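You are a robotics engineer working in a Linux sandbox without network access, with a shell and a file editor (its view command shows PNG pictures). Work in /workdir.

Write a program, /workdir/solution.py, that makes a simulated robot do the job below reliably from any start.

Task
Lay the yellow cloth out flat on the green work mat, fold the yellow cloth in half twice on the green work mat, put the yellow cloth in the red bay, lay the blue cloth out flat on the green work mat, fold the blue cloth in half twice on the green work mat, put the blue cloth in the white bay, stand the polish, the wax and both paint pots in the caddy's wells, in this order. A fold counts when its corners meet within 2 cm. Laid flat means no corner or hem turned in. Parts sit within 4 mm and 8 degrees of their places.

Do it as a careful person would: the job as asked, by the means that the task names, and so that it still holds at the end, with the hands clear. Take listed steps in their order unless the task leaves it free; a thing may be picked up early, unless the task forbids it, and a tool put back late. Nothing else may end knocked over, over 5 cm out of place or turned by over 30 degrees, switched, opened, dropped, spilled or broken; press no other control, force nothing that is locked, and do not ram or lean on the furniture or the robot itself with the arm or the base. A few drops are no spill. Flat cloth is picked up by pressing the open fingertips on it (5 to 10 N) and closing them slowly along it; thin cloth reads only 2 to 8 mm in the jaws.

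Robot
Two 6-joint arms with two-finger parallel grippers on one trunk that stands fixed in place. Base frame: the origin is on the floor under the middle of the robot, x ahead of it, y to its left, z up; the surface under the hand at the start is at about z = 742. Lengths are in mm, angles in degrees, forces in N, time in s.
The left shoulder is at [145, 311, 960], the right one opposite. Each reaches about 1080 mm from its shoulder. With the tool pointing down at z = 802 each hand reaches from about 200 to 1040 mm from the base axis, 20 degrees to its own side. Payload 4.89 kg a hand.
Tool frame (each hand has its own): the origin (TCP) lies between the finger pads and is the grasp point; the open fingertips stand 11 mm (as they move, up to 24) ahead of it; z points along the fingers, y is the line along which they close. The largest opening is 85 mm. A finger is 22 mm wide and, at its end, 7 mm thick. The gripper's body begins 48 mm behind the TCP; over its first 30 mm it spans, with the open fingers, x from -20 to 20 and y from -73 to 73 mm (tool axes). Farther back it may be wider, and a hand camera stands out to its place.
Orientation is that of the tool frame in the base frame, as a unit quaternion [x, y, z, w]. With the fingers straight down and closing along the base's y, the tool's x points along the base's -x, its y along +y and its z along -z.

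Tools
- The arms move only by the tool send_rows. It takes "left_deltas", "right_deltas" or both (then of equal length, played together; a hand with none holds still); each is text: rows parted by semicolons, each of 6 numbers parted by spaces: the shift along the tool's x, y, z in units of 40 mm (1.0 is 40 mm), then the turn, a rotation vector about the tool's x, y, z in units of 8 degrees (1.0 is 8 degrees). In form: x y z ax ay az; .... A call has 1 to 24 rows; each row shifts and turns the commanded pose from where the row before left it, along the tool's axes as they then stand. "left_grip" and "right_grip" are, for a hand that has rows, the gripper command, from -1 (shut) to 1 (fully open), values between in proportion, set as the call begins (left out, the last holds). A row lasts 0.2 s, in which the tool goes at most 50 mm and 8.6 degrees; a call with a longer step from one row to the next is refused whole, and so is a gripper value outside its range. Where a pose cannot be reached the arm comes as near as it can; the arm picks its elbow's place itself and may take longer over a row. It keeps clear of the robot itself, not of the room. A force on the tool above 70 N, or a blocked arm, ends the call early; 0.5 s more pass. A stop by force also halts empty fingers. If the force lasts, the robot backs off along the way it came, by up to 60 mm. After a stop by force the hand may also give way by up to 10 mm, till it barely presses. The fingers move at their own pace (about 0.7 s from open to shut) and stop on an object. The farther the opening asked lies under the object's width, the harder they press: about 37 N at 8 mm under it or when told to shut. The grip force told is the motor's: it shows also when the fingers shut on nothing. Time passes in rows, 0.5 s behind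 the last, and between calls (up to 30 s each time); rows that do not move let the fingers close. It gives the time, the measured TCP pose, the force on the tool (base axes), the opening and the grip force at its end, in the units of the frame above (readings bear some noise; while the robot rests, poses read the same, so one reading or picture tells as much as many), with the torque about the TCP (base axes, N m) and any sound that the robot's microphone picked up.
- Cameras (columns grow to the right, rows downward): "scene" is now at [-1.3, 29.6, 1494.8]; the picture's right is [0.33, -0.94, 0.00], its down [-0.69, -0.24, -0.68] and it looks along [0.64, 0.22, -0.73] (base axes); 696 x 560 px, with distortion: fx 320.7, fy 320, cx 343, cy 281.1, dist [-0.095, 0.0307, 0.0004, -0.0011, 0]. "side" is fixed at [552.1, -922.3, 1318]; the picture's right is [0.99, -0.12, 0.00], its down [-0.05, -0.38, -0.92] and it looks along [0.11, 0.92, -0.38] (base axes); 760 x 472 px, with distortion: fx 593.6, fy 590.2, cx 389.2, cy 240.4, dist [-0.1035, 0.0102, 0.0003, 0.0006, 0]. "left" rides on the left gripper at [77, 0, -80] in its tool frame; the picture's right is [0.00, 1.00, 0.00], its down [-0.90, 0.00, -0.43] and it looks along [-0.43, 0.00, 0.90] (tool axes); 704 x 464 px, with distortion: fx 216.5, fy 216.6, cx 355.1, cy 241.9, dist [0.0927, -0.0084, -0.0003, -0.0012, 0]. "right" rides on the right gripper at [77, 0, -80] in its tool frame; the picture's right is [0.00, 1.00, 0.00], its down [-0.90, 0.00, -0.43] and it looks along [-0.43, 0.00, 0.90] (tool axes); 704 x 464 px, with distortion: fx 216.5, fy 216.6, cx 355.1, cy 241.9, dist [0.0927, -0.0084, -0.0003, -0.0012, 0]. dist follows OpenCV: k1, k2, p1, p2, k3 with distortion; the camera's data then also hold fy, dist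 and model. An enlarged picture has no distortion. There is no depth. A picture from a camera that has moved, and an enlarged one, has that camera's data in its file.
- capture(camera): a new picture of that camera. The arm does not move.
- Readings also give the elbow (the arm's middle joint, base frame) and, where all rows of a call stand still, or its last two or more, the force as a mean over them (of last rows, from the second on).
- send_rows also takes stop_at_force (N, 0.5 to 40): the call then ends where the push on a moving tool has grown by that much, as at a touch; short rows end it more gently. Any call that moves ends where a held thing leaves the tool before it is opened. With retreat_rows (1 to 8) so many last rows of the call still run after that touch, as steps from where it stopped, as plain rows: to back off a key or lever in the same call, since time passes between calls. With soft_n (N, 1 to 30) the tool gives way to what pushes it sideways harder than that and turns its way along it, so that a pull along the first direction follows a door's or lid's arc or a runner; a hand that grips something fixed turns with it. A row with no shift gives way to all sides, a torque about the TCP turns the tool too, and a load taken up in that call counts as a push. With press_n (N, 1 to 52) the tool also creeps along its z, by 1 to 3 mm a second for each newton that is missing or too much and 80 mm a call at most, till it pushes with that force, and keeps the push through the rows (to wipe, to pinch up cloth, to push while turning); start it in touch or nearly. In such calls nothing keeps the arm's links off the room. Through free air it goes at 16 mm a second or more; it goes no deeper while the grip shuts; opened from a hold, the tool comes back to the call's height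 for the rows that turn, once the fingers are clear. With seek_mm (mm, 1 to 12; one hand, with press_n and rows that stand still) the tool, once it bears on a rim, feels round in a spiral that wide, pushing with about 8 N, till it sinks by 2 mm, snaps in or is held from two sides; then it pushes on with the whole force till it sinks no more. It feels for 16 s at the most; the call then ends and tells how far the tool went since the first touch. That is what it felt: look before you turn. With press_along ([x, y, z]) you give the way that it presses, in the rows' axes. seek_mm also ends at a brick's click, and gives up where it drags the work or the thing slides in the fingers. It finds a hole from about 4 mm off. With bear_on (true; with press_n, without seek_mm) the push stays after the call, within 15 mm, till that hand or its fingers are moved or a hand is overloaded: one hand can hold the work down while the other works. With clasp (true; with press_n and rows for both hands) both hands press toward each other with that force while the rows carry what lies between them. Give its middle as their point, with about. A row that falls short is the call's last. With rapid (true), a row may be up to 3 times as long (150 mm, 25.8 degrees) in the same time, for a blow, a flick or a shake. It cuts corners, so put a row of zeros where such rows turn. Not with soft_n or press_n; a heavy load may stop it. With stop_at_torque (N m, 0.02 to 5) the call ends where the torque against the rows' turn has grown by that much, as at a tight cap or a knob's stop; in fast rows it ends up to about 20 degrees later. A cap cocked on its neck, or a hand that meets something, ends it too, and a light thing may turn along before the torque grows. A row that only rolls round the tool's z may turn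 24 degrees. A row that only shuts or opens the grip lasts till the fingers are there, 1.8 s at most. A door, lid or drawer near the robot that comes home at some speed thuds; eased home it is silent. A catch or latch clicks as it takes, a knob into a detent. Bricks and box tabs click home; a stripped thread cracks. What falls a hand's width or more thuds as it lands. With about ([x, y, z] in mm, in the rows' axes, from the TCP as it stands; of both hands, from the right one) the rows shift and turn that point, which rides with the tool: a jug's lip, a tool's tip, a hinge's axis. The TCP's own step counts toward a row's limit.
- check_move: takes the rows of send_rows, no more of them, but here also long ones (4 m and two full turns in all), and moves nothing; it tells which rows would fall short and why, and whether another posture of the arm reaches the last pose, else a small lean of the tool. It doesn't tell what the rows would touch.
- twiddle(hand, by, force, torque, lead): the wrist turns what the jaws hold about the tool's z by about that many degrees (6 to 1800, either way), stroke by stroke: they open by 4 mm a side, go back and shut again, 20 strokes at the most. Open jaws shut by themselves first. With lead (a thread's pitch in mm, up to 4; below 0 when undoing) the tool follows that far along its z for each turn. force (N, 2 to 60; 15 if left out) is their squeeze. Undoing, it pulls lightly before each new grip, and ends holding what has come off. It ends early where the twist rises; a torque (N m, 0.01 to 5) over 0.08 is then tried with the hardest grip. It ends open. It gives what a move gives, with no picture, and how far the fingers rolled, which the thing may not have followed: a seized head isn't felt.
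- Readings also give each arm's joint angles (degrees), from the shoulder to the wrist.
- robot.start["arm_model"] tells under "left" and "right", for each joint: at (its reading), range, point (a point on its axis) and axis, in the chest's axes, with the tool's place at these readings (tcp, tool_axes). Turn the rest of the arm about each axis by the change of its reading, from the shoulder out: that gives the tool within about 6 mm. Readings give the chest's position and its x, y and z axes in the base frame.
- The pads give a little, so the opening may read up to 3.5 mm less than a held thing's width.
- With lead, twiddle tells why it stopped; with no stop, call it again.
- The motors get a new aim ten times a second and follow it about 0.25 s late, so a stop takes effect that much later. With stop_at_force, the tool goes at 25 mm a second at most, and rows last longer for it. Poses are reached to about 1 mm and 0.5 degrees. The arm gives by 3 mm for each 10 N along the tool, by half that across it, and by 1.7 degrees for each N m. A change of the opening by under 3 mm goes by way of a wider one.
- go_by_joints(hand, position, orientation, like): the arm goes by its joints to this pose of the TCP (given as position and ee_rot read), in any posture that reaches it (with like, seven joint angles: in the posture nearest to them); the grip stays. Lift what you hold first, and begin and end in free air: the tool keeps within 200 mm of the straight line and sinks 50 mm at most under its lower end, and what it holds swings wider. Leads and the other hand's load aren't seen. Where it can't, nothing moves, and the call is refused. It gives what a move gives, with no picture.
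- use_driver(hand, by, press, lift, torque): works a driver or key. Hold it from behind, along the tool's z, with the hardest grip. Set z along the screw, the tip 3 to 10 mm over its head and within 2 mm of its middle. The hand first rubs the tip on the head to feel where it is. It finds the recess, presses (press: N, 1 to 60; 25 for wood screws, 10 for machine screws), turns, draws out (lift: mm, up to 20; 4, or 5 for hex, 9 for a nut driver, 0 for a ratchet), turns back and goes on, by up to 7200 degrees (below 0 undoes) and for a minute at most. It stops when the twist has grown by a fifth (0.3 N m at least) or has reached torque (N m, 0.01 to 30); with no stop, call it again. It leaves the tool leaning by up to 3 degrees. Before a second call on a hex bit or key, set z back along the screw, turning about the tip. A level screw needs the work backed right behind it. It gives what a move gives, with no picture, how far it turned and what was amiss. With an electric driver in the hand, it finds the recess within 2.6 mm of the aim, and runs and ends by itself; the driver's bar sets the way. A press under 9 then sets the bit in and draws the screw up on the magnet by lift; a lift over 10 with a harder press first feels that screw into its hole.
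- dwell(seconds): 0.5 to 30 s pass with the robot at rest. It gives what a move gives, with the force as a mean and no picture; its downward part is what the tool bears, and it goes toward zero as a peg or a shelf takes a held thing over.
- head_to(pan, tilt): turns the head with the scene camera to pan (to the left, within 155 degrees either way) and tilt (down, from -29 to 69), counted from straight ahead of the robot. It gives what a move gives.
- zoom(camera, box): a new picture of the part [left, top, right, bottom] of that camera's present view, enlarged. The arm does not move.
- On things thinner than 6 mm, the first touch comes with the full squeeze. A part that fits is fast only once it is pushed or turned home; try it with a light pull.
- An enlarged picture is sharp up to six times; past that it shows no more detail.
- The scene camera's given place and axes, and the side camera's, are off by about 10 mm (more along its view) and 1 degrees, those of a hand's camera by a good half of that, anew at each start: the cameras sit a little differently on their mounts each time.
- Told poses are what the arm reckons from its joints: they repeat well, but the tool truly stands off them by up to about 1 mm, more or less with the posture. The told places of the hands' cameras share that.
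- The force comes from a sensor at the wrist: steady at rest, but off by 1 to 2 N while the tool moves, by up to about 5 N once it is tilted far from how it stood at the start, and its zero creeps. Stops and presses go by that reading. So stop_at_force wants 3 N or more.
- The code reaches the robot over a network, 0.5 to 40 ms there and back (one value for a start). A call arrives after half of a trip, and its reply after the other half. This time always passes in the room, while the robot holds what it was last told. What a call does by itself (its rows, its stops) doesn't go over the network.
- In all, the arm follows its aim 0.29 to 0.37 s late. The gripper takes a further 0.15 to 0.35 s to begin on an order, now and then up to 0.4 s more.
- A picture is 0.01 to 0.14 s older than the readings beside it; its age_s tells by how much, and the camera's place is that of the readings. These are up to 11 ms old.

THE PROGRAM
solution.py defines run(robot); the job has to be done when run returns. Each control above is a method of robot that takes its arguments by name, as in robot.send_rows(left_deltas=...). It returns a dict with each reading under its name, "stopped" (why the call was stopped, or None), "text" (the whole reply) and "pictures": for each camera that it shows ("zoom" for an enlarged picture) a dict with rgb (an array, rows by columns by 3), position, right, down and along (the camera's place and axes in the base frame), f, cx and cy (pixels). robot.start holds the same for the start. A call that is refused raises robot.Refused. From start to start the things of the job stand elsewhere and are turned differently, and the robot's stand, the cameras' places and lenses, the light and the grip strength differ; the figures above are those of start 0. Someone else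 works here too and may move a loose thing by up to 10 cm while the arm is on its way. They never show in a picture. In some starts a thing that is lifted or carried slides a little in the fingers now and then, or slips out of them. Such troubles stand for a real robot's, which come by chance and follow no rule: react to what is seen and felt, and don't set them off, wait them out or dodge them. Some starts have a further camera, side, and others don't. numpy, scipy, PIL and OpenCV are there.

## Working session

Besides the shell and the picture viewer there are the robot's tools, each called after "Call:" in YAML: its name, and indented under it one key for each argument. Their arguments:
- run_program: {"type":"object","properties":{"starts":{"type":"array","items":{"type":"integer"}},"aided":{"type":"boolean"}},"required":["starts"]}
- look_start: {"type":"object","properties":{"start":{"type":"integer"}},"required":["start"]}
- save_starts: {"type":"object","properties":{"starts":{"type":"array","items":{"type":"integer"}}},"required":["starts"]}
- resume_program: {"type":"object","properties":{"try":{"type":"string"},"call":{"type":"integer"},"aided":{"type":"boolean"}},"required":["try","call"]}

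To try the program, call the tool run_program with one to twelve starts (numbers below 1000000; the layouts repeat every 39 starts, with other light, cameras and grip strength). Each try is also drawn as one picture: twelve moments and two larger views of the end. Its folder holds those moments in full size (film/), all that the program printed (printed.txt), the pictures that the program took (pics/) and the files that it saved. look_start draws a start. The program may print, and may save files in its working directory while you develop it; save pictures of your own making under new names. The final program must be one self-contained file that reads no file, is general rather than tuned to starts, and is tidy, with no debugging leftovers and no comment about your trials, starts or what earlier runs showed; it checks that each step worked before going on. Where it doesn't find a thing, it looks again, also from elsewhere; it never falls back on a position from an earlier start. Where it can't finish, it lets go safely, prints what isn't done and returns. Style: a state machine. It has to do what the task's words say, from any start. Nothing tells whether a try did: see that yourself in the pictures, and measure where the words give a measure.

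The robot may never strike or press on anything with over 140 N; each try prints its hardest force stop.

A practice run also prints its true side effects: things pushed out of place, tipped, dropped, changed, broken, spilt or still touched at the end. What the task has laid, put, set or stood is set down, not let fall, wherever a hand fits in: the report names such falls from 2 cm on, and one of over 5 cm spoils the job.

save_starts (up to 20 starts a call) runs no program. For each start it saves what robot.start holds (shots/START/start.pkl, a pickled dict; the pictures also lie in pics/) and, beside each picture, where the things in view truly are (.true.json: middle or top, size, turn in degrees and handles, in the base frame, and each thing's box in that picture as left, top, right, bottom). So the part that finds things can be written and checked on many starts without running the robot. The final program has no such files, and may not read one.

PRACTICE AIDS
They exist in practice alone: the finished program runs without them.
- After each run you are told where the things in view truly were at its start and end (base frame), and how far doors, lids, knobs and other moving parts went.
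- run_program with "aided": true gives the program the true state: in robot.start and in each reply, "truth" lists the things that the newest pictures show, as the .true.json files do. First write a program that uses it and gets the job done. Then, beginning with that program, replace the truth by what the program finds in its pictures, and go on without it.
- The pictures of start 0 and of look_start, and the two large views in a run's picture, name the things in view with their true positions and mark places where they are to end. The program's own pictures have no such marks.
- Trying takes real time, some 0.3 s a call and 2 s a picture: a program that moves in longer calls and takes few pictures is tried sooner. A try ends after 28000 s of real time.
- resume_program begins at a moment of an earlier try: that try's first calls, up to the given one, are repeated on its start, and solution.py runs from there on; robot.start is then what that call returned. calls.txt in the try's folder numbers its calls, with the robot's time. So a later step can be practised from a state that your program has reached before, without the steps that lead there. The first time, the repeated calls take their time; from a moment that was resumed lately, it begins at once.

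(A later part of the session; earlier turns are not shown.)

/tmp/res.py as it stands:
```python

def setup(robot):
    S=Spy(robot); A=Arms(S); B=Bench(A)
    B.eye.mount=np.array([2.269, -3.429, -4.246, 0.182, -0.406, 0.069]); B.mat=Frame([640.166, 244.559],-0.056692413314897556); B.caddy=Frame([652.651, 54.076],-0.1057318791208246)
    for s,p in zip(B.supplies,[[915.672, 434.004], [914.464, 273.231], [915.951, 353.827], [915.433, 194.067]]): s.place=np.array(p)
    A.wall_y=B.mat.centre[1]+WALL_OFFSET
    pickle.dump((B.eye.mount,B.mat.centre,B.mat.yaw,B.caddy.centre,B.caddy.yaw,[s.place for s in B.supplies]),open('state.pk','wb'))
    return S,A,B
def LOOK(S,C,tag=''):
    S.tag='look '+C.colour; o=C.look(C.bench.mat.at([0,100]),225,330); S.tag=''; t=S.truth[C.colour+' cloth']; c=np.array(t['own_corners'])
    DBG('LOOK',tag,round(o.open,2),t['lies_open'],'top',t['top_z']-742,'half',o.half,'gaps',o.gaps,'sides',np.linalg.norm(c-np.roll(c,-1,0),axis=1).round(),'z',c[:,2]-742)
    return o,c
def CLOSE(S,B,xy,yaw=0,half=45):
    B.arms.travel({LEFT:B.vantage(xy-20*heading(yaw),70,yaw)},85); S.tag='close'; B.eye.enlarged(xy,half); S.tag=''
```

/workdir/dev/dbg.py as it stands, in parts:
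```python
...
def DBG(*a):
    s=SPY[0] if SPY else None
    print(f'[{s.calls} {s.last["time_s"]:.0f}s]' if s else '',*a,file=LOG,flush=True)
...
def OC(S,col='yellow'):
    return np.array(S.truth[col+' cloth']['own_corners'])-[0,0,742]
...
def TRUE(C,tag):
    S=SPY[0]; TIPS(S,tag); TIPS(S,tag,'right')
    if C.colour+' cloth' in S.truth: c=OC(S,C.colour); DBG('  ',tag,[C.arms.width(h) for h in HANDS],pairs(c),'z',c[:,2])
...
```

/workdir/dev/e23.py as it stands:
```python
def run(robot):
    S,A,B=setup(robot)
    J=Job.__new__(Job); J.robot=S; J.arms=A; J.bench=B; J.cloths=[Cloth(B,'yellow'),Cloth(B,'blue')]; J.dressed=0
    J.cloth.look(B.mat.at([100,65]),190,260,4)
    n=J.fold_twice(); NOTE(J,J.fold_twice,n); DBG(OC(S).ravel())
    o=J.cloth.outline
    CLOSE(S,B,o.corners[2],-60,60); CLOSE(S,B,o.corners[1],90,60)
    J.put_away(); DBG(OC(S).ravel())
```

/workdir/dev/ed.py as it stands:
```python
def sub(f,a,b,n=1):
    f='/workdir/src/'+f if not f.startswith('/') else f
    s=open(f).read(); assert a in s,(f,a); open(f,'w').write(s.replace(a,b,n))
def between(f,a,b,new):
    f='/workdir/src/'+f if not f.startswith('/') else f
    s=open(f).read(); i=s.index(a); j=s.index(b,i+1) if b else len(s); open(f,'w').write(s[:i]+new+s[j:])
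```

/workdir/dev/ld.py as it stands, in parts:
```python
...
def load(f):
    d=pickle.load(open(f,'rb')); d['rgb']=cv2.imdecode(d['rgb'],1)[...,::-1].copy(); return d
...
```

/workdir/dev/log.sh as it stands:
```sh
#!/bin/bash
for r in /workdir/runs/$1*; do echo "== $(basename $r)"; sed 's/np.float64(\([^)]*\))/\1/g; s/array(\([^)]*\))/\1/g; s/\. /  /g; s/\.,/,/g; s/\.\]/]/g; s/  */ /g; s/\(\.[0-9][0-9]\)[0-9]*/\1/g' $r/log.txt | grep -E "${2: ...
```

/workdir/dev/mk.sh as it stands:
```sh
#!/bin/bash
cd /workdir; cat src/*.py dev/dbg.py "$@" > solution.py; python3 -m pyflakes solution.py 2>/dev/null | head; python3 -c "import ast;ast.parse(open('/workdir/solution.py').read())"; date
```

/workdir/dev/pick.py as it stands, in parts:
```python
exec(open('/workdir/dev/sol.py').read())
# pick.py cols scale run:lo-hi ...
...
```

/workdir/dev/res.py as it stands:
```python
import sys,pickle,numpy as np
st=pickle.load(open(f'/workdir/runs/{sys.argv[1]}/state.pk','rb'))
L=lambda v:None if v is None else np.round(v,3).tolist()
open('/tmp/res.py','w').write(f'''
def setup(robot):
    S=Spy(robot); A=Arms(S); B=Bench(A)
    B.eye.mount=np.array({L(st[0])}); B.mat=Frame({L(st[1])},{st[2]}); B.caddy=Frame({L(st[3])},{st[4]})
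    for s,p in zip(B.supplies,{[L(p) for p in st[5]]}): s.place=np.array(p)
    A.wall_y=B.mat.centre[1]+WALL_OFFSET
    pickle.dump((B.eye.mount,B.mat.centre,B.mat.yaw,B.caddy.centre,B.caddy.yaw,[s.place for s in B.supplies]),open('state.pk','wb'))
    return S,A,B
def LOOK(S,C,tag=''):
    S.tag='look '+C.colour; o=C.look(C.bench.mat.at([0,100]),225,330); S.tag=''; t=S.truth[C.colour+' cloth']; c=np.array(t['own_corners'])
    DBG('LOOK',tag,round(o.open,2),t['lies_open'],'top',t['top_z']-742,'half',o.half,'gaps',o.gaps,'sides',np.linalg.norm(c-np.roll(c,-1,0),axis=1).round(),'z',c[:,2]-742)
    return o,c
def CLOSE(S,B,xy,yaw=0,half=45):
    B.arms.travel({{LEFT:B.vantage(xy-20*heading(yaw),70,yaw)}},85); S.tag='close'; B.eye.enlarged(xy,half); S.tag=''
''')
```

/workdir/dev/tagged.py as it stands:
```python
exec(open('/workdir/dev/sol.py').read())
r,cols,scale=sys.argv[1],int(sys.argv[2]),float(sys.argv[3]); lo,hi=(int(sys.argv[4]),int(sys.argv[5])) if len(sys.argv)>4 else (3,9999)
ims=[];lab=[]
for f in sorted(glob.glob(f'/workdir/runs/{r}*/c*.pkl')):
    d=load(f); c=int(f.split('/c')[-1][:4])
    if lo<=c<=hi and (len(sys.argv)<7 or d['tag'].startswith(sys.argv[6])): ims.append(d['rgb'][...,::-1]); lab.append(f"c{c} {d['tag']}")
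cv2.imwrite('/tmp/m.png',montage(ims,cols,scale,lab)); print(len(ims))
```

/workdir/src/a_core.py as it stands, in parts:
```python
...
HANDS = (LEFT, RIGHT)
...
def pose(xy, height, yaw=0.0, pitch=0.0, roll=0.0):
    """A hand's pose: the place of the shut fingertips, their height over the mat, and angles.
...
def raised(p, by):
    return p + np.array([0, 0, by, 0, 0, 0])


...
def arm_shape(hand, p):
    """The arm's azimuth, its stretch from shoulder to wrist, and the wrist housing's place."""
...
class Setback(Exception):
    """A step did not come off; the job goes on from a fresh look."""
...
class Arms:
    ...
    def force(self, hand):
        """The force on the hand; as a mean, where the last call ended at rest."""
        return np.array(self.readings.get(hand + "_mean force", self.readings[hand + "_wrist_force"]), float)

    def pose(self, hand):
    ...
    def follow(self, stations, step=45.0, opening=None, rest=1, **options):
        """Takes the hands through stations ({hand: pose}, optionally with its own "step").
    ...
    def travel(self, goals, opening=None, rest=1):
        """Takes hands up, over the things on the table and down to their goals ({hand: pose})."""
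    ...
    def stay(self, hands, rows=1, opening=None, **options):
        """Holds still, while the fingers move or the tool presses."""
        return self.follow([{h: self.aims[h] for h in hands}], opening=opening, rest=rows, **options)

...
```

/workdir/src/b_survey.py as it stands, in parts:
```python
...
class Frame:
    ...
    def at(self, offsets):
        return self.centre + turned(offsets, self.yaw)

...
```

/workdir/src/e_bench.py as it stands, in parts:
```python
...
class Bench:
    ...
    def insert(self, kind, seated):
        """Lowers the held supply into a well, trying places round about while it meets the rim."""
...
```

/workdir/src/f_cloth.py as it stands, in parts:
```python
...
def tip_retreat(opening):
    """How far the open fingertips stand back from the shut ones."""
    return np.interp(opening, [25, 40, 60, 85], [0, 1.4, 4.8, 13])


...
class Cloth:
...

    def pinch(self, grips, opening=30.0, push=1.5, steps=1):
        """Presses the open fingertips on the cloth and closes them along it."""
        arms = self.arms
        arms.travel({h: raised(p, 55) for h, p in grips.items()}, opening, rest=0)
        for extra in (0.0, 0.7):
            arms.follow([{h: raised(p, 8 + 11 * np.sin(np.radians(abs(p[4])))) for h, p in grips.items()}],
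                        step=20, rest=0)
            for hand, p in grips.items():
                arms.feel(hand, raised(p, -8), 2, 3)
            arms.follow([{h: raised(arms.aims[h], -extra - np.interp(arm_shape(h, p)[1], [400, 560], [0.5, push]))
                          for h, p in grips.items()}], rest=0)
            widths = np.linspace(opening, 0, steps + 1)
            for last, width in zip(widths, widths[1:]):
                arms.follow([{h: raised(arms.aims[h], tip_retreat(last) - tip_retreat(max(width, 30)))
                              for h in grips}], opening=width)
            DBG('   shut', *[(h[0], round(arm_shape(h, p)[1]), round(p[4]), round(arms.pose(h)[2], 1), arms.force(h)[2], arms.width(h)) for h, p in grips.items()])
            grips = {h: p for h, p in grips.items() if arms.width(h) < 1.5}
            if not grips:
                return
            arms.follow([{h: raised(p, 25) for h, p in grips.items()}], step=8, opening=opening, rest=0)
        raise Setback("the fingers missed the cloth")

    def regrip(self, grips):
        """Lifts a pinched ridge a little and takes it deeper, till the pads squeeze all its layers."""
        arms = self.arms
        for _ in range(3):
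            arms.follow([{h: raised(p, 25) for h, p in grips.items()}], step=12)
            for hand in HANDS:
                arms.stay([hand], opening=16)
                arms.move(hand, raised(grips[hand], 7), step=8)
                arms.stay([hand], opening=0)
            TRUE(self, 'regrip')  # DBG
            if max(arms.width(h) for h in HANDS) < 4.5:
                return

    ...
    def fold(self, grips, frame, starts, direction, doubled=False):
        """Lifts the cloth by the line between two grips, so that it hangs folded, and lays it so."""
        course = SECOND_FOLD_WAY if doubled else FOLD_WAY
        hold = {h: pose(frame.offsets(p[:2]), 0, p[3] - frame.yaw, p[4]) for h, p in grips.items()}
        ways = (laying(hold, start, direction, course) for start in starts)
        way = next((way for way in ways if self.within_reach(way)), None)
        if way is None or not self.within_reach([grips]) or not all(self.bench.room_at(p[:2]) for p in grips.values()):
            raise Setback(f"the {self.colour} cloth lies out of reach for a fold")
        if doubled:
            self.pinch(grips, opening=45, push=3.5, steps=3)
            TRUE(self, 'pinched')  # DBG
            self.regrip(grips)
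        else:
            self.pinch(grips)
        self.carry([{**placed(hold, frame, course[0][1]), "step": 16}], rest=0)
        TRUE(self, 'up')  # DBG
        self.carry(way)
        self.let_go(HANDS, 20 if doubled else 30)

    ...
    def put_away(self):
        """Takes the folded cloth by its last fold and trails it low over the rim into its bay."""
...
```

View /tmp/m.png

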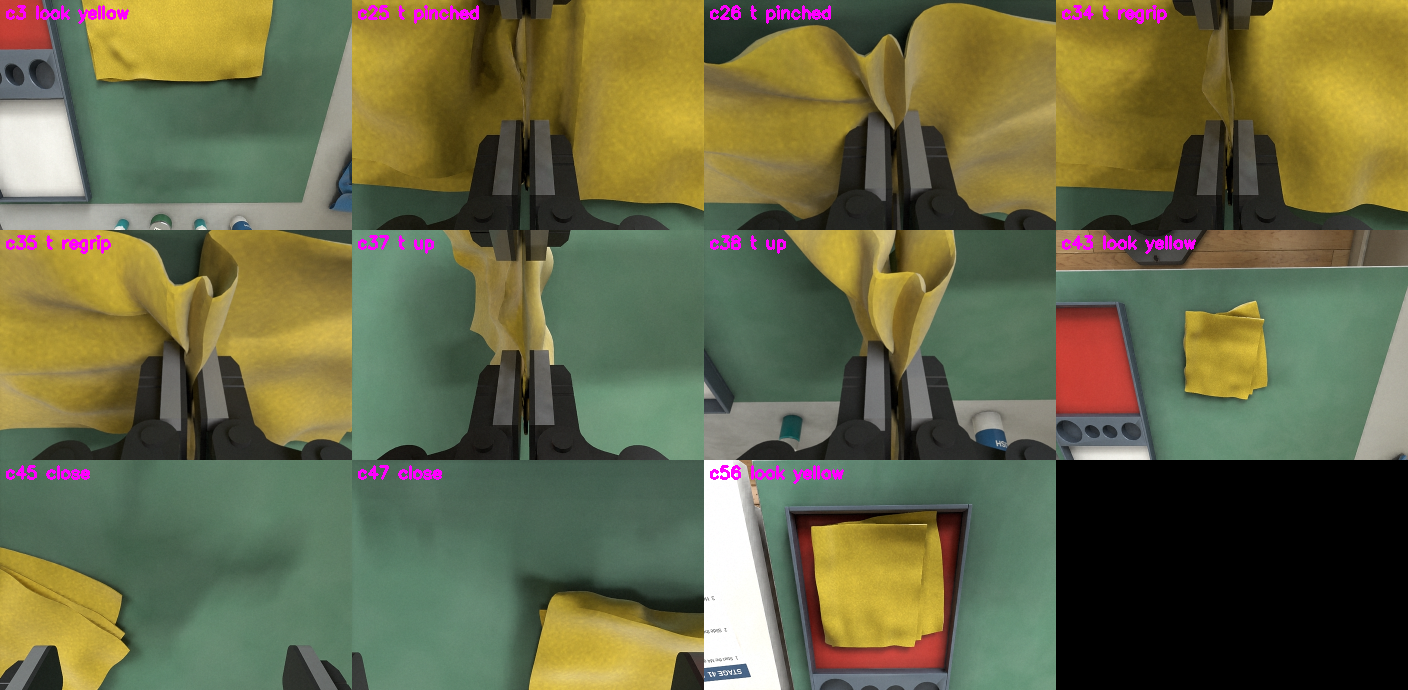

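```bash
cd /workdir && sed -n 1,40p runs/043_start3/trace.txt | cut -c1-190; grep -n "press_n" dev/e*.py dev/lib*.py | cut -c1-170 | head -20
```

```text
2 230.8 l 5 [-146.    -0.1   -0.2] {'left_grip': 1.0, 'right_grip': 1.0} -> [785.3 309.2 259.7] F [0.2, -0.2, -0.2] m - w 85.1 
2 230.8 r 5 [-1.2 -0.3 -2. ] {'left_grip': 1.0, 'right_grip': 1.0} -> [ 430.2 -175.6  200.6] F [0.5, 0.4, 0.0] m - w 85.1 
4 234.5 l 14 [ 91.5   0.6 222.1] {'left_grip': 0.05882352941176472, 'right_grip': 0.05882352941176472} -> [648.  311.8  53.3] F [4.0, 0.3, 1.8] m - w 45.3 
4 234.5 r 14 [-304.1  354.4  186.8] {'left_grip': 0.05882352941176472, 'right_grip': 0.05882352941176472} -> [580.6 311.8  51.7] F [-2.1, 1.1, -0.3] m - w 45.3 
5 235.8 l 3 [-14.8   0.   40.6] {} -> [647.9 311.   10.2] F [3.7, -0.6, 2.3] m - w 45.3 
5 235.8 r 3 [14.8  0.  40.6] {} -> [581.  311.8   8.4] F [-3.0, 1.2, -0.3] m - w 45.3 
6 237.0 l 11 [-6.8  0.  18.6] {'stop_at_force': 3} -> [648.3 311.5   8.3] F [2.7, -1.2, 0.3] m - w 45.3 stopped in row 3 (left hand): the force on the tool changed 
7 238.2 l 10 [-5.3 -0.8 17. ] {'stop_at_force': 3} -> [648.3 311.2   6.8] F [0.6, -0.4, 0.8] m - w 45.3 stopped in row 3 (left hand): the force on the tool changed 
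8 239.4 l 10 [-4.8 -0.6 15.6] {'stop_at_force': 3} -> [648.2 311.3   6.1] F [2.0, -0.8, 0.8] m - w 45.3 stopped in row 3 (left hand): the force on the tool changed 
9 240.8 r 9 [ 2.9 -0.1 14.4] {'stop_at_force': 3} -> [580.5 311.9   1.4] F [0.1, 1.8, 1.6] m - w 45.3 stopped in row 4 (right hand): the force on the tool changed
10 241.9 r 7 [ 2.3 -0.5 10.7] {'stop_at_force': 3} -> [580.4 311.7   1.4] F [0.4, 1.7, 2.4] m - w 45.5 stopped in row 3 (right hand): the force on the tool changed
11 242.7 l 1 [-1.2  0.   3.3] {} -> [648.2 311.4   3.8] F [2.5, -0.3, 1.6] m - w 45.3 
11 242.7 r 1 [1.2 0.  3.3] {} -> [580.4 312.1   1.1] F [-0.6, 0.4, 6.1] m - w 45.5 
12 244.4 l 2 [ 0.6  0.  -1.7] {'left_grip': -0.2941176470588235, 'right_grip': -0.2941176470588235} -> [648.4 311.5   4.4] F [1.6, -0.9, 1.1] m - w 30.4 
12 244.4 r 2 [-0.6 -0.  -1.7] {'left_grip': -0.2941176470588235, 'right_grip': -0.2941176470588235} -> [580.2 312.1   2.9] F [0.8, 3.4, 5.9] m - w 30.4 
13 250.0 l 1 [0. 0. 0.] {'left_grip': -0.6470588235294117, 'right_grip': -0.6470588235294117} -> [647.8 311.2   5.3] F [2.5, -0.4, 2.0] m 1.96 w 14.7 
13 250.0 r 1 [0. 0. 0.] {'left_grip': -0.6470588235294117, 'right_grip': -0.6470588235294117} -> [580.4 311.9   3.4] F [-1.9, 0.3, 7.5] m 7.31 w 14.7 
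14 252.2 l 2 [-0.2  0.   0.4] {'left_grip': -1.0, 'right_grip': -1.0} -> [648.1 311.3   4.9] F [1.9, -0.6, 2.7] m - w 0.0 
14 252.2 r 2 [0.2 0.  0.4] {'left_grip': -1.0, 'right_grip': -1.0} -> [580.2 312.5   3.2] F [-0.2, 2.4, 7.6] m - w 2.8 
15 253.5 l 3 [  7.1  -0.6 -17.9] {'left_grip': 0.05882352941176472} -> [646.8 310.9  23.4] F [0.5, -0.7, 0.7] m - w 44.9 
16 254.3 l 1 [-4.5  0.  12.4] {} -> [647.1 311.1  11.1] F [0.7, -0.9, 2.7] m - w 44.9 
17 255.5 l 11 [-6.8  0.  18.6] {'stop_at_force': 3} -> [647.3 310.9   8.6] F [0.9, -0.8, 1.0] m - w 44.9 stopped in row 3 (left hand): the force on the tool changed 
18 256.9 l 11 [-6.3 -0.2 16.9] {'stop_at_force': 3} -> [647.8 310.9   5.3] F [1.3, -0.6, 1.7] m - w 44.9 stopped in row 5 (left hand): the force on the tool changed 
19 258.2 l 9 [-4.7 -0.2 14. ] {'stop_at_force': 3} -> [647.5 310.8   2.7] F [1.7, -0.3, 1.3] m - w 44.9 stopped in row 4 (left hand): the force on the tool changed 
20 259.4 l 8 [-4.1 -0.1 11.4] {'stop_at_force': 3} -> [647.7 310.8   2.3] F [0.4, -0.5, 1.2] m - w 44.9 stopped in row 3 (left hand): the force on the tool changed 
21 260.2 l 1 [-1.5 -0.   3.9] {} -> [648.1 310.8   1.5] F [-1.5, -0.6, 10.7] m - w 45.5 
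22 261.9 l 2 [ 0.6  0.  -1.7] {'left_grip': -0.2941176470588235} -> [648.5 310.1   2.9] F [0.5, -3.3, 9.6] m - w 30.8 
23 263.5 l 1 [0. 0. 0.] {'left_grip': -0.6470588235294117} -> [649.  309.7   3.7] F [0.8, -2.5, 11.0] m 10.52 w 16.1 
24 269.3 l 2 [-0.2  0.   0.4] {'left_grip': -1.0} -> [649.  310.9   3.3] F [-0.3, 0.2, 11.8] m - w 3.2 
27 270.7 l 3 [  8.4   0.9 -18.6] {} -> [647.  311.1  20.3] F [5.1, -2.3, 2.8] m - w 2.8 
27 270.7 r 3 [ -9.3  -1.4 -17.9] {} -> [579.8 312.   21.9] F [-4.2, 3.1, -1.9] m - w 2.8 
28 271.9 l 1 [0. 0. 0.] {'left_grip': -0.6235294117647059} -> [646.9 311.2  20.3] F [4.4, -2.4, 2.6] m 2.49 w 16.1 
29 273.3 l 4 [-6.2  0.  16.9] {} -> [648.1 311.8   4.4] F [8.1, -1.4, 7.5] m - w 16.1 
30 274.9 l 1 [0. 0. 0.] {'left_grip': -1.0} -> [648.4 312.1   4.4] F [7.1, -1.3, 8.0] m 7.74 w 2.8 
31 276.2 r 1 [0. 0. 0.] {'right_grip': -0.6235294117647059} -> [579.3 311.8  20.8] F [-6.9, 2.3, -3.9] m -4.02 w 16.1 
32 277.6 r 4 [ 6.2  0.  16.9] {} -> [580.2 311.4   6.1] F [-4.0, 1.9, 1.8] m - w 16.1 
33 279.9 r 1 [0. 0. 0.] {'right_grip': -1.0} -> [581.  310.7   5.7] F [-4.6, -0.8, 0.1] m 1.47 w 3.2 
36 282.2 l 8 [  42.1    0.  -115.6] {} -> [647.  311.5 124.6] F [7.0, 0.4, 3.1] m - w 2.8 
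36 282.2 r 8 [ -42.1    0.  -115.6] {} -> [581.2 311.1 125.5] F [-5.8, 0.9, -2.2] m - w 3.2 
39 287.8 l 24 [ 51.7 -97.2  79.7] {} -> [573.4 234.6   9. ] F [2.1, -2.9, 3.9] m - w 2.8 
dev/e5.py:13:    b.grip('left',None,3,press_n=3); b.st('left')
dev/e5.py:14:    b.move('left',[(b.cmd['left'][0]+[30,0,0],None,8)],press_n=3); b.st('left')
dev/e5.py:18:    b.grip('left',None,3,press_n=3); b.st('left')
dev/e5.py:19:    b.move('left',[(b.cmd['left'][0]+[50,0,0],None,8)],press_n=3); b.st('left')
dev/e9.py:9:    A.stay([RIGHT],4,press_n=10,bear_on=True); DBG('hold',A.pose(RIGHT),A.force(RIGHT))
dev/e9.py:10:    A.stay([LEFT],3,press_n=3); DBG('touch',A.pose(LEFT),A.force(LEFT))
dev/e9.py:11:    A.move(LEFT,shifted(A.aims[LEFT],75*d),step=8,press_n=3); DBG('wiped',A.pose(LEFT),A.force(LEFT),A.force(RIGHT))
dev/lib0.py:62:    b.grip(h,None,3,press_n=7); b.st(h,'press')
dev/lib0.py:63:    b.grip(h,0,4,press_n=7); b.st(h,'shut')
dev/lib1.py:52:                if rep['stopped'] or 'press_n' in kw:
dev/lib1.py:53:                    s.cmd[h]=(s.pos(h)-np.array([0,0,0.3*s.last[h+'_wrist_force'][2]]),s.rot(h) if 'press_n' not in kw else s.cmd[h][1])
dev/lib1.py:76:    b.grip(h,None,4,press_n=f)
dev/lib1.py:77:    b.grip(h,0,3,press_n=f); b.st(h,'shut')
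dev/lib1.py:88:    b.grip(list(G),None,4,press_n=f)
dev/lib1.py:90:    b.grip(list(G),0,3,press_n=f)
```

```bash
cd /workdir && dev/log.sh 037 'shut' 130 | grep -E "\-20|, 20," ; dev/log.sh 037 'shut' 130 | grep -oE "\('[lr]'[^)]*\)" | tr -d "()'," | awk '{print $1,$2,$3,$4,$5,$6}' | sort -k6 -n | awk '{printf "%s | ",$0} NR%4==0{print ""}' | head -16
```

```text
[165 296s] shut ('l', 633, -20, 5.2, 9.2, 6.7) ('r', 708, 20, 5.0, 9.3, 2.9)
[262 495s] shut ('l', 637, -20, 5.8, 10.1, 3.2) ('r', 711, 20, 4.8, 8.9, 2.9)
[410 808s] shut ('l', 634, -20, 5.6, 9.8, 7.5) ('r', 708, 20, 4.8, 10.1, 4.9)
[155 294s] shut ('l', 631, -20, 5.5, 9.7, 1.9) ('r', 657, 20, 4.7, 6.1, 2.9)
[141 251s] shut ('l', 581, -20, 5.4, 10.2, 8.1) ('r', 725, 20, 4.6, 9.0, 6.4)
[149 280s] shut ('l', 647, -20, 5.1, 8.0, 8.1) ('r', 665, 20, 4.9, 7.5, 2.5)
l 232 0 0.9 3.44 0.0 | l 243 0 2.5 2.31 0.0 | l 244 0 1.1 2.86 0.0 | l 392 0 1.8 3.07 0.0 | 
l 400 0 3.3 0.35 0.0 | l 401 0 3.0 1.39 0.0 | l 492 0 2.3 6.06 0.0 | l 492 0 2.8 4.56 0.0 | 
r 683 0 1.3 4.45 0.0 | r 706 0 2.6 4.07 0.0 | l 170 0 1.5 3.14 0.7 | r 505 0 1.6 3.31 0.8 | 
r 790 0 0.7 4.15 1.2 | l 191 0 1.7 2.33 1.3 | r 785 4 2.1 3.91 1.4 | l 231 0 1.2 2.24 1.6 | 
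l 237 0 1.3 2.52 1.6 | l 244 0 1.8 4.59 1.6 | l 348 0 1.2 2.82 1.6 | l 390 0 1.2 2.25 1.6 | 
l 413 0 1.2 3.9 1.6 | l 473 0 1.1 4.19 1.6 | l 498 0 0.9 3.88 1.6 | l 504 0 1.1 3.67 1.6 | 
r 525 0 1.0 3.34 1.6 | r 622 0 1.0 3.82 1.6 | r 650 0 1.0 4.03 1.6 | r 700 0 0.8 4.21 1.6 | 
r 748 0 0.7 4.96 1.6 | r 757 0 0.7 4.86 1.6 | r 771 0 0.7 4.05 1.6 | r 779 0 1.1 4.93 1.6 | 
r 791 4 1.4 4.95 1.6 | r 804 4 1.4 4.93 1.6 | l 175 0 2.5 2.36 1.7 | l 186 0 1.5 3.87 1.7 | 
l 189 0 1.9 2.63 1.7 | l 191 0 2.3 4.75 1.7 | l 196 0 1.9 2.06 1.7 | l 200 0 1.9 2.28 1.7 | 
l 219 0 1.3 3.15 1.7 | l 243 0 2.4 4.41 1.7 | l 256 0 2.6 2.65 1.7 | l 268 0 2.4 2.64 1.7 | 
l 293 0 2.9 5.44 1.7 | l 312 0 1.3 3.35 1.7 | l 314 0 0.6 3.34 1.7 | l 316 0 1.3 3.57 1.7 | 
l 349 0 1.6 2.82 1.7 | l 355 0 1.2 2.8 1.7 | l 363 0 2.2 2.54 1.7 | l 391 0 1.4 3.14 1.7 | 
l 392 0 2.2 4.35 1.7 | l 403 0 1.2 3.1 1.7 | l 405 0 3.4 2.0 1.7 | l 408 0 1.4 2.82 1.7 | 
l 425 0 1.1 3.94 1.7 | l 427 0 2.4 2.18 1.7 | l 434 0 2.0 4.28 1.7 | l 444 -4 0.4 2.86 1.7 | 
l 462 0 1.4 3.34 1.7 | l 478 0 1.4 3.53 1.7 | l 505 0 1.5 4.7 1.7 | l 590 0 1.1 4.04 1.7 | 
```

```bash
cd /workdir && for a in "037_start10 168" "037_start10 265" "037_start10 413" "037_start3 144" "037_start37 152" "037_start2 158"; do set -- $a; grep -E "^$2 " runs/$1/trace.txt | cut -c1-130; done; grep -E "^(33|35) " runs/042_start12/trace.txt | cut -c1-130; python3 - <<'E'
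import pickle
s=pickle.load(open('/workdir/shots/0/start.pkl','rb'))
m=s['arm_model']['left']
print(m if not isinstance(m,dict) else {k:(v if k!='joints' else [(j['range'],j['point'],j['axis']) for j in v]) for k,v in m.items()})
E
```

```text
168 298.3 l 9 [  45.8    0.4 -124.6] {} -> [695.1 259.9 132.3] F [-0.4, -0.2, -0.4] m - w 6.4 
168 298.3 r 9 [ -46.1    0.  -125.3] {} -> [591.7 260.4 131.6] F [0.5, -1.8, 0.9] m - w 2.9 
265 497.1 l 9 [  46.2    0.5 -123.9] {} -> [698.1 259.5 131.9] F [-0.8, 0.1, 0.1] m - w 2.9 
265 497.1 r 9 [ -46.    -0.6 -125.4] {} -> [595.6 261.5 131.9] F [0.6, -1.4, 0.9] m - w 2.9 
413 810.9 l 9 [  46.6   -0.4 -124. ] {} -> [695.2 259.3 132.6] F [-0.8, -0.4, -0.4] m - w 7.5 
413 810.9 r 9 [ -46.1   -0.1 -125. ] {} -> [594.5 259.2 132.2] F [0.8, -2.3, 1.0] m - w 2.0 
144 253.4 l 9 [  45.6    0.2 -124.6] {} -> [652.  309.6 132.5] F [0.5, -0.9, 0.3] m - w 2.1 
144 253.4 r 9 [ -45.5   -0.6 -125.5] {} -> [547.7 307.9 131.7] F [1.2, 1.7, -0.1] m - w 2.1 
152 282.1 l 9 [  46.     1.3 -124.7] {} -> [696.2 207.1 132.9] F [0.1, 1.0, -1.0] m - w 8.1 
152 282.1 r 9 [ -45.9   -0.4 -125.4] {} -> [592.7 208.  132.1] F [1.1, 0.4, 0.3] m - w 2.5 
158 296.8 l 9 [  45.9   -0.3 -124.3] {} -> [674.9 200.2 132.2] F [-0.1, 1.1, -0.6] m - w 1.9 
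158 296.8 r 9 [ -46.3   -0.7 -125.6] {} -> [573.4 207.2 132.7] F [-0.6, -0.5, -1.2] m - w 2.9 
33 287.9 l 6 [ 18.1   0.  -49.8] {} -> [613.2 357.4  58.5] F [-0.4, 0.8, -1.1] m - w 2.4 
33 287.9 r 6 [-18.1   0.  -49.8] {} -> [513.3 363.   59.4] F [1.2, -0.9, -0.4] m - w 2.7 
35 289.6 l 5 [ 15.4   0.  -42.3] {} -> [613.6 357.5 104.3] F [-0.6, 1.2, -1.4] m - w 2.4 
35 289.6 r 5 [-15.4   0.  -42.3] {} -> [513.3 363.3 103.5] F [0.8, -0.6, -0.3] m - w 2.7 
{'at': [-37.94, -3.89, 0.0, 112.73, 108.8, 89.92, -37.93], 'range': [[-170.0, 170.0], [-95.0, 112.0], [0.0, 0.0], [2.0, 164.0], [-66.0, 273.0], [-170.0, 170.0], [-175.0, 175.0]], 'point': [[60.0, 420.0, 0.0], [144.9, 311.2, 0.0], [144.9, 311.2, 0.0], [41.6, 396.8, 424.0], [334.2, 624.9, 297.4], [412.3, 524.7, 297.4], [491.1, 586.1, 197.3]], 'axis': [[0.0, 0.0, -1.0], [-0.6149, 0.7886, 0.0], [0.0, 0.0, 0.0], [-0.6149, 0.7886, 0.0], [0.6149, -0.7886, 0.0], [0.7886, 0.6149, -0.0008], [-0.0002, 0.0016, 1.0]], 'slides': [False, False, False, False, False, False, False], 'tcp': [491.2, 585.8, 55.3], 'tool_axes': [[-1.0, -0.0001, -0.0002], [-0.0001, 1.0, -0.0016], [0.0002, -0.0016, -1.0]]}
```

View /workdir/runs/043_start3/film.png

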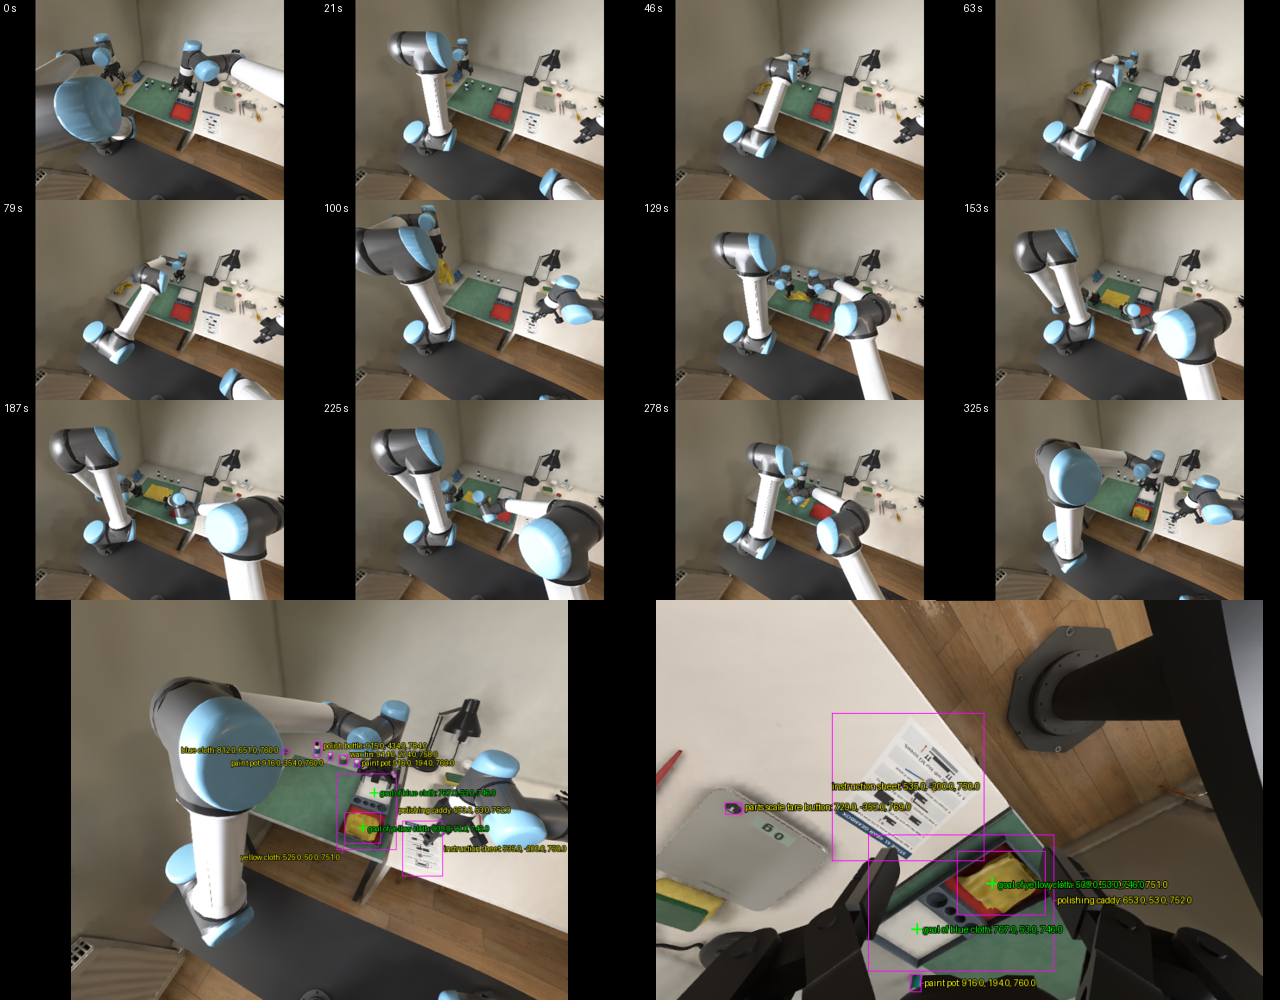

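```bash
cd /workdir && cat > /tmp/ed2.py <<'E'
import sys; sys.path.insert(0,'/workdir/dev')
from ed import *
F='f_cloth.py'
between(F,'    def pinch(','    def regrip','''    def press(self, grips, force):
        """Sets the fingertips on the cloth and lowers them till they push with that force.

        An arm that is drawn in is stiff, and pushes less.
        """
        arms = self.arms
        touch = {h: raised(p, 2 + 11 * np.sin(np.radians(abs(p[4])))) for h, p in grips.items()}
        wanted = {h: np.interp(arm_shape(h, p)[1], [300, 500], [3.5, force]) for h, p in grips.items()}
        arms.follow([{h: raised(p, 9) for h, p in touch.items()}], step=20, rest=4)
        free = {h: arms.force(h)[2] for h in grips}
        arms.follow([touch], step=3, stop_at_force=8, rest=3)
        for _ in range(10):
            lack = {h: wanted[h] - arms.force(h)[2] + free[h] for h in grips if arms.aims[h][2] > touch[h][2] - 9}
            lack = {h: newtons for h, newtons in lack.items() if not -3 < newtons < 1}
            if not lack:
                return
            arms.follow([{h: raised(arms.aims[h], -np.clip(newtons / 3.5, -1, 2.5)) for h, newtons in lack.items()}],
                        rest=3)

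    def pinch(self, grips, opening=30.0, force=5.5, steps=1):
        """Presses the open fingertips on the cloth and closes them along it."""
        arms = self.arms
        arms.travel({h: raised(p, 55) for h, p in grips.items()}, opening, rest=0)
        for extra in (0.0, 2.0):
            self.press(grips, force + extra)
            widths = np.linspace(opening, 0, steps + 1)
            for last, width in zip(widths, widths[1:]):
                arms.follow([{h: raised(arms.aims[h], tip_retreat(last) - tip_retreat(max(width, 30)))
                              for h in grips}], opening=width)
            DBG('   shut', *[(h[0], round(arm_shape(h, p)[1]), round(p[4]), round(arms.pose(h)[2], 1), arms.force(h)[2], arms.width(h)) for h, p in grips.items()])
            grips = {h: p for h, p in grips.items() if arms.width(h) < 1.5}
            if not grips:
                return
            arms.follow([{h: raised(p, 25) for h, p in grips.items()}], step=8, opening=opening, rest=0)
        raise Setback("the fingers missed the cloth")

''')
sub(F,"opening=45, push=3.5, steps=3","opening=45, force=9.5, steps=3")
sub('/workdir/dev/e23.py',"B.mat.at([100,65]),190,260,4","B.mat.at([0,65]),190,260,4")
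E
python3 /tmp/ed2.py; dev/mk.sh /tmp/res.py dev/e23.py
```

```text
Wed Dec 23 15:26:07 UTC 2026
```

Call:
resume_program:
  try: "037_start3"
  call: 131
  aided: true

```text
start 3: the program ran to its end; ended at 312 s after 46 calls; force stops 0; side effects: none; picture: runs/044_start3/film.png
truly, at the start (base frame, mm): yellow cloth middle [577.0, 703.0, 756.0], its own corners [[480.0, 740.0, 741.0], [544.0, 689.0, 741.0], [641.0, 622.0, 741.0], [671.0, 777.0, 742.0]], 30% lying open; green work mat top [640.0, 245.0, 742.0], turned -90.0 degrees; red bay top [539.0, 53.0, 746.0], turned -90.0 degrees; blue cloth middle [812.0, 651.0, 760.0], its own corners [[738.0, 684.0, 742.0], [803.0, 614.0, 740.0], [829.0, 606.0, 799.0], [817.0, 724.0, 741.0]], 25% lying open; white bay top [767.0, 53.0, 746.0], turned -90.0 degrees; polish bottle middle [688.0, 466.0, 786.0], turned -144.0 degrees; wax tin middle [761.0, 314.0, 760.0], turned 63.0 degrees; paint pot middle [783.0, 449.0, 762.0], turned 24.0 degrees; paint pot middle [746.0, 232.0, 762.0], turned 134.0 degrees; polishing caddy middle [653.0, 53.0, 752.0], turned -90.0 degrees; instruction sheet middle [535.0, -200.0, 750.0], its own corners [[423.0, -138.0, 750.0], [438.0, -285.0, 750.0], [647.0, -263.0, 750.0], [632.0, -116.0, 750.0]], 100% lying open
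truly, at the end (base frame, mm): yellow cloth middle [537.0, 55.0, 751.0], its own corners [[603.0, 108.0, 754.0], [593.0, 109.0, 747.0], [584.0, 120.0, 751.0], [599.0, 105.0, 749.0]], 26% lying open; green work mat top [640.0, 245.0, 742.0], turned -90.0 degrees; red bay top [539.0, 53.0, 746.0], turned -90.0 degrees; blue cloth middle [812.0, 651.0, 760.0], its own corners [[738.0, 684.0, 742.0], [803.0, 614.0, 740.0], [829.0, 606.0, 799.0], [817.0, 724.0, 741.0]], 25% lying open; white bay top [767.0, 53.0, 746.0], turned -90.0 degrees; polish bottle middle [915.0, 434.0, 784.0], turned -144.0 degrees; wax tin middle [914.0, 274.0, 758.0], turned 62.0 degrees; paint pot middle [916.0, 354.0, 760.0], turned 24.0 degrees; paint pot middle [916.0, 194.0, 760.0], turned 134.0 degrees; polishing caddy middle [653.0, 53.0, 752.0], turned -90.0 degrees; instruction sheet middle [535.0, -200.0, 750.0], its own corners [[423.0, -138.0, 750.0], [438.0, -285.0, 750.0], [647.0, -263.0, 750.0], [632.0, -116.0, 750.0]], 100% lying open; parts scale tare button middle [729.0, -355.0, 769.0], slid to -0.0 (shut 0.0, open 2.0)
truly, parts that move: parts scale tare button slides from 0 (shut) to 2 (open) mm: -0 at the start, -0 to -0 on the way, -0 at the end
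```

```bash
cd /workdir; dev/log.sh 044; sed -n 5,44p runs/044_start3/trace.txt | cut -c1-150 | sed "s/{.*}//"; rm -f /tmp/m.png; python3 dev/tagged.py 044_start3 4 0.5
```

```text
== 044_start3
[14 254s] shut ('l', 576, -20, 5.3, 13.6, 7.1) ('r', 726, 20, 4.7, 10.5, 4.4)
[16 254s] pinched [7.1, 4.4] [201 9 215 10 209 207] z [13 5 1 5]
[25 268s] regrip [3.7, 1.6] [191 13 204 5 203 191] z [7 5 1 3]
[28 271s] up [3.2, 1.6] [56 30 24 18 40 43] z [33 34 18 29]
[33 284s] Y fold_twice > unfold 0.27 [124 133 142 135] [12 0 10 19] T 0.26 [16 18 20 9 28 8]
[33 284s] [612 347 7 597 345 1 588 360 2 604 348 3]
[40 299s] loop 2.3
[46 312s] Y put_away > put_away 0.25 [118 132 136 114] [ 4 0 11 12] T 0.26 [12 15 21 7 23 7]
[46 312s] [603 108 12 593 109 5 584 120 9 599 105 7]
5 236.1 l 7 [-13.8   0.   37.8]  -> [648.2 310.7  12.8] F [0.6, -0.7, 0.7] m 0.88 w 45.3 
5 236.1 r 7 [13.8  0.  37.8]  -> [547.6 310.1  12.6] F [-0.2, 0.9, 1.1] m 0.69 w 45.3 
6 237.9 l 6 [-3.1  0.   8.5]  -> [648.  310.7   4.1] F [0.6, -0.8, 1.1] m 0.98 w 45.3 
6 237.9 r 6 [3.1 0.  8.5]  -> [547.7 310.    3.1] F [0.4, 1.8, 0.6] m 0.5 w 45.3 
7 239.4 l 4 [-0.9  0.   2.3]  -> [648.3 310.6   1.8] F [0.7, -0.9, 3.0] m 2.48 w 45.5 
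7 239.4 r 4 [0.9 0.  2.3]  -> [547.9 309.9   1. ] F [0.9, 1.8, 1.7] m 1.39 w 45.3 
8 240.8 l 4 [-0.8  0.   2.1]  -> [648.4 310.5   1.6] F [-0.1, -0.6, 5.7] m 5.86 w 45.5 
8 240.8 r 4 [0.9 0.  2.3]  -> [547.9 310.    0.7] F [0.6, 1.0, 6.4] m 6.13 w 45.5 
9 242.2 l 4 [-0.4  0.   1.2]  -> [648.5 310.5   1.5] F [-1.0, -0.7, 8.5] m 8.63 w 45.5 
9 242.2 r 4 [0.4 0.  1.1]  -> [547.9 310.1   0.7] F [0.3, 0.7, 8.1] m 7.91 w 46.0 
10 243.7 l 4 [-0.2  0.   0.5]  -> [648.5 310.4   1.4] F [-1.7, -0.7, 11.3] m 11.16 w 46.0 
10 243.7 r 4 [0.2 0.  0.6]  -> [547.9 310.1   0.7] F [0.9, 0.6, 7.8] m 7.84 w 46.0 
11 245.1 r 4 [0.2 0.  0.6]  -> [547.9 310.2   0.6] F [0.8, 0.4, 9.6] m 9.71 w 46.0 
12 246.7 l 2 [ 0.6  0.  -1.7]  -> [649.4 310.3   3.2] F [0.4, -0.4, 10.9] m - w 3
12 246.7 r 2 [-0.6  0.  -1.7]  -> [547.9 310.1   2.8] F [1.4, 0.8, 8.8] m - w 29.
13 248.3 l 1 [0. 0. 0.]  -> [649.2 310.8   3.9] F [-0.6, 0.3, 13.5] m 12.29 w 15.
13 248.3 r 1 [0. 0. 0.]  -> [548.  310.3   3.3] F [1.7, 0.0, 10.9] m 9.83 w 15.2 
14 254.2 l 2 [-0.2 -0.   0.4]  -> [649.  310.7   3.9] F [0.1, 0.4, 13.6] m - w 7.1 
14 254.2 r 2 [0.2 0.  0.4]  -> [548.  309.9   3.2] F [1.2, 0.8, 10.5] m - w 4.4 
17 256.1 l 3 [  8.9  -0.5 -18.9]  -> [646.6 309.9  19.3] F [0.6, -0.7, 0.4] m - w 2.3 
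17 256.1 r 3 [ -7.4  -0.4 -19.9]  -> [547.7 309.4  17.9] F [1.0, 2.1, -0.3] m - w 0.5 
18 257.3 l 1 [0. 0. 0.]  -> [646.6 309.9  19.3] F [0.9, -0.8, 0.3] m 0.43 w 16.3 
19 258.6 l 3 [-5.5 -0.1 12.6]  -> [647.1 310.1   6. ] F [0.6, -0.7, 1.4] m - w 16.3 
20 264.2 l 1 [0. 0. 0.]  -> [647.1 310.2   6.2] F [0.4, -0.3, 1.9] m 1.78 w 3.7 
21 265.4 r 1 [0. 0. 0.]  -> [547.7 309.4  17.9] F [0.8, 1.8, 0.3] m 0.34 w 15.6 
22 266.6 r 3 [ 3.9  0.3 11.7]  -> [547.6 309.5   5.7] F [0.7, 1.4, 0.7] m - w 15.6 
23 268.4 r 1 [0. 0. 0.]  -> [547.8 309.6   6.2] F [1.1, 2.1, 0.9] m 0.71 w 1.6 
26 270.8 l 8 [  42.1    0.  -115.6]  -> [647.  309.8 128.4] F [0.2, -0.6, 0.4] m - w 3.2 
26 270.8 r 8 [ -42.1    0.  -115.6]  -> [548.4 309.4 128.9] F [0.2, 2.1, -0.2] m - w 1.6 
29 276.4 l 24 [ 34.7 -94.9  76.3]  -> [587.5 234.8   9.9] F [0.3, -0.5, 2.0] m - w 3.7 
29 276.4 r 24 [ 75.5 -94.3  36.2]  -> [488.2 235.6   9.8] F [4.1, 0.6, 2.2] m - w 1.6 
30 278.0 l 3 [0. 0. 0.]  -> [587.5 234.8  10. ] F [0.9, -0.6, 1.8] m 1.78 w 19.6 
30 278.0 r 3 [0. 0. 0.]  -> [488.2 235.6   9.8] F [4.1, 0.9, 2.7] m 2.44 w 19.6 
31 279.6 l 5 [  6.6  16.1 -48. ]  -> [597.6 216.6  57.6] F [0.5, -1.3, 0.9] m - w 19.6 
31 279.6 r 5 [ -6.6  16.1 -48. ]  -> [478.  217.6  56.5] F [4.0, 0.6, 1.9] m - w 19.6 
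32 283.8 l 18 [  40.1  166.8 -140.5]  -> [583.4 301.4 260.2] F [0.1, -0.9, 0.1] m - w 85.1 
32 283.8 r 18 [ 118.1 -236.7 -267.5]  -> [ 428.5 -175.3  198.4] F [0.0, 1.7, 0.7] m - w 85.1 
34 286.7 l 10 [ 15.6  72.  190. ]  -> [600.8 376.3  70.1] F [0.0, -0.8, 0.5] m - w 84.9 
36 291.6 l 21 [  24.8 -122.6    0. ]  -> [599.4 206.9  70.4] F [0.2, -0.8, 0.6] m - w 84.9 
38 295.0 l 14 [-182.5  157.5 -130. ]  -> [600.9 474.4 200.4] F [0.2, -0.9, 0.2] m
11
```

View /tmp/m.png

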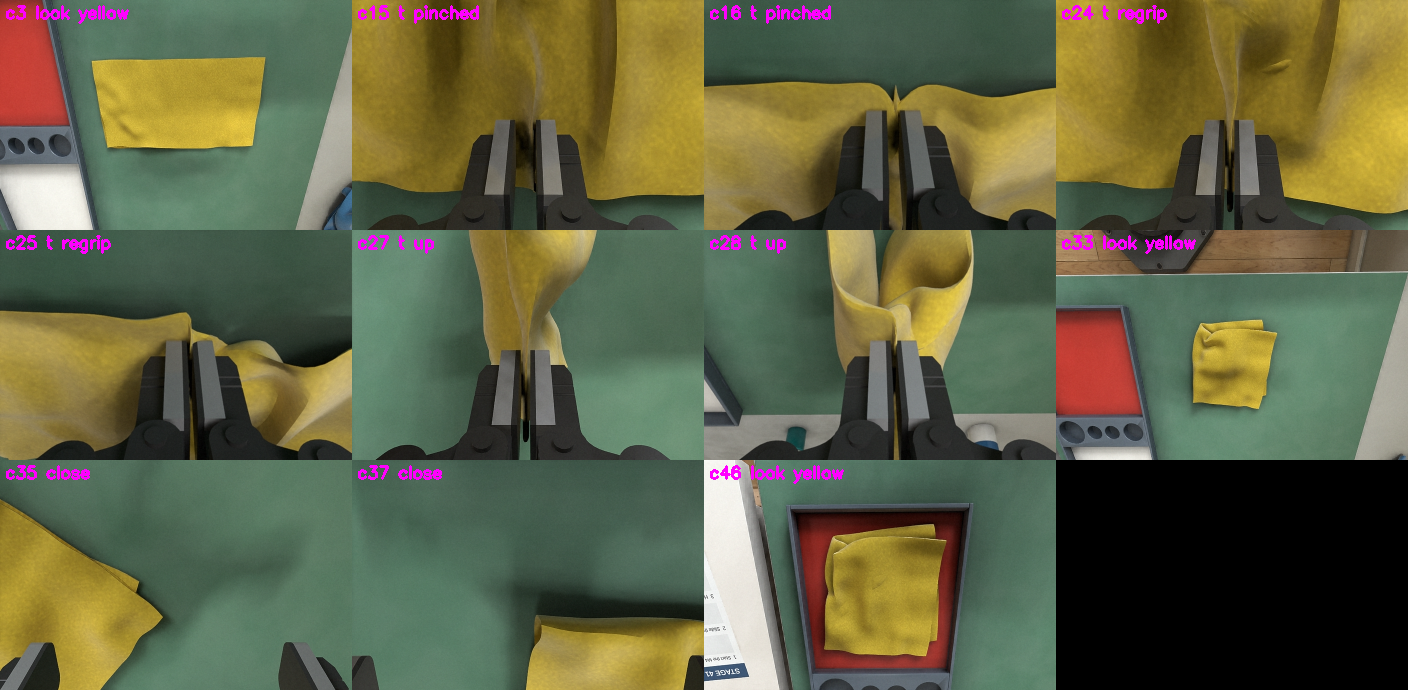

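```bash
cd /workdir && python3 - <<'E'
import sys; sys.path.insert(0,'/workdir/dev')
from ed import *
F='f_cloth.py'
sub(F,"opening=45, force=9.5, steps=3","force=8.5")
sub(F,"            for hand in HANDS:\n                arms.stay([hand], opening=16)","            TRUE(self, 'lifted')  # DBG\n            for hand in HANDS:\n                arms.stay([hand], opening=16)")
sub('/workdir/dev/e23.py',"    J.put_away(); DBG(OC(S).ravel())\n","")
E
dev/mk.sh /tmp/res.py dev/e23.py
```

```text
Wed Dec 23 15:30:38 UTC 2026
```

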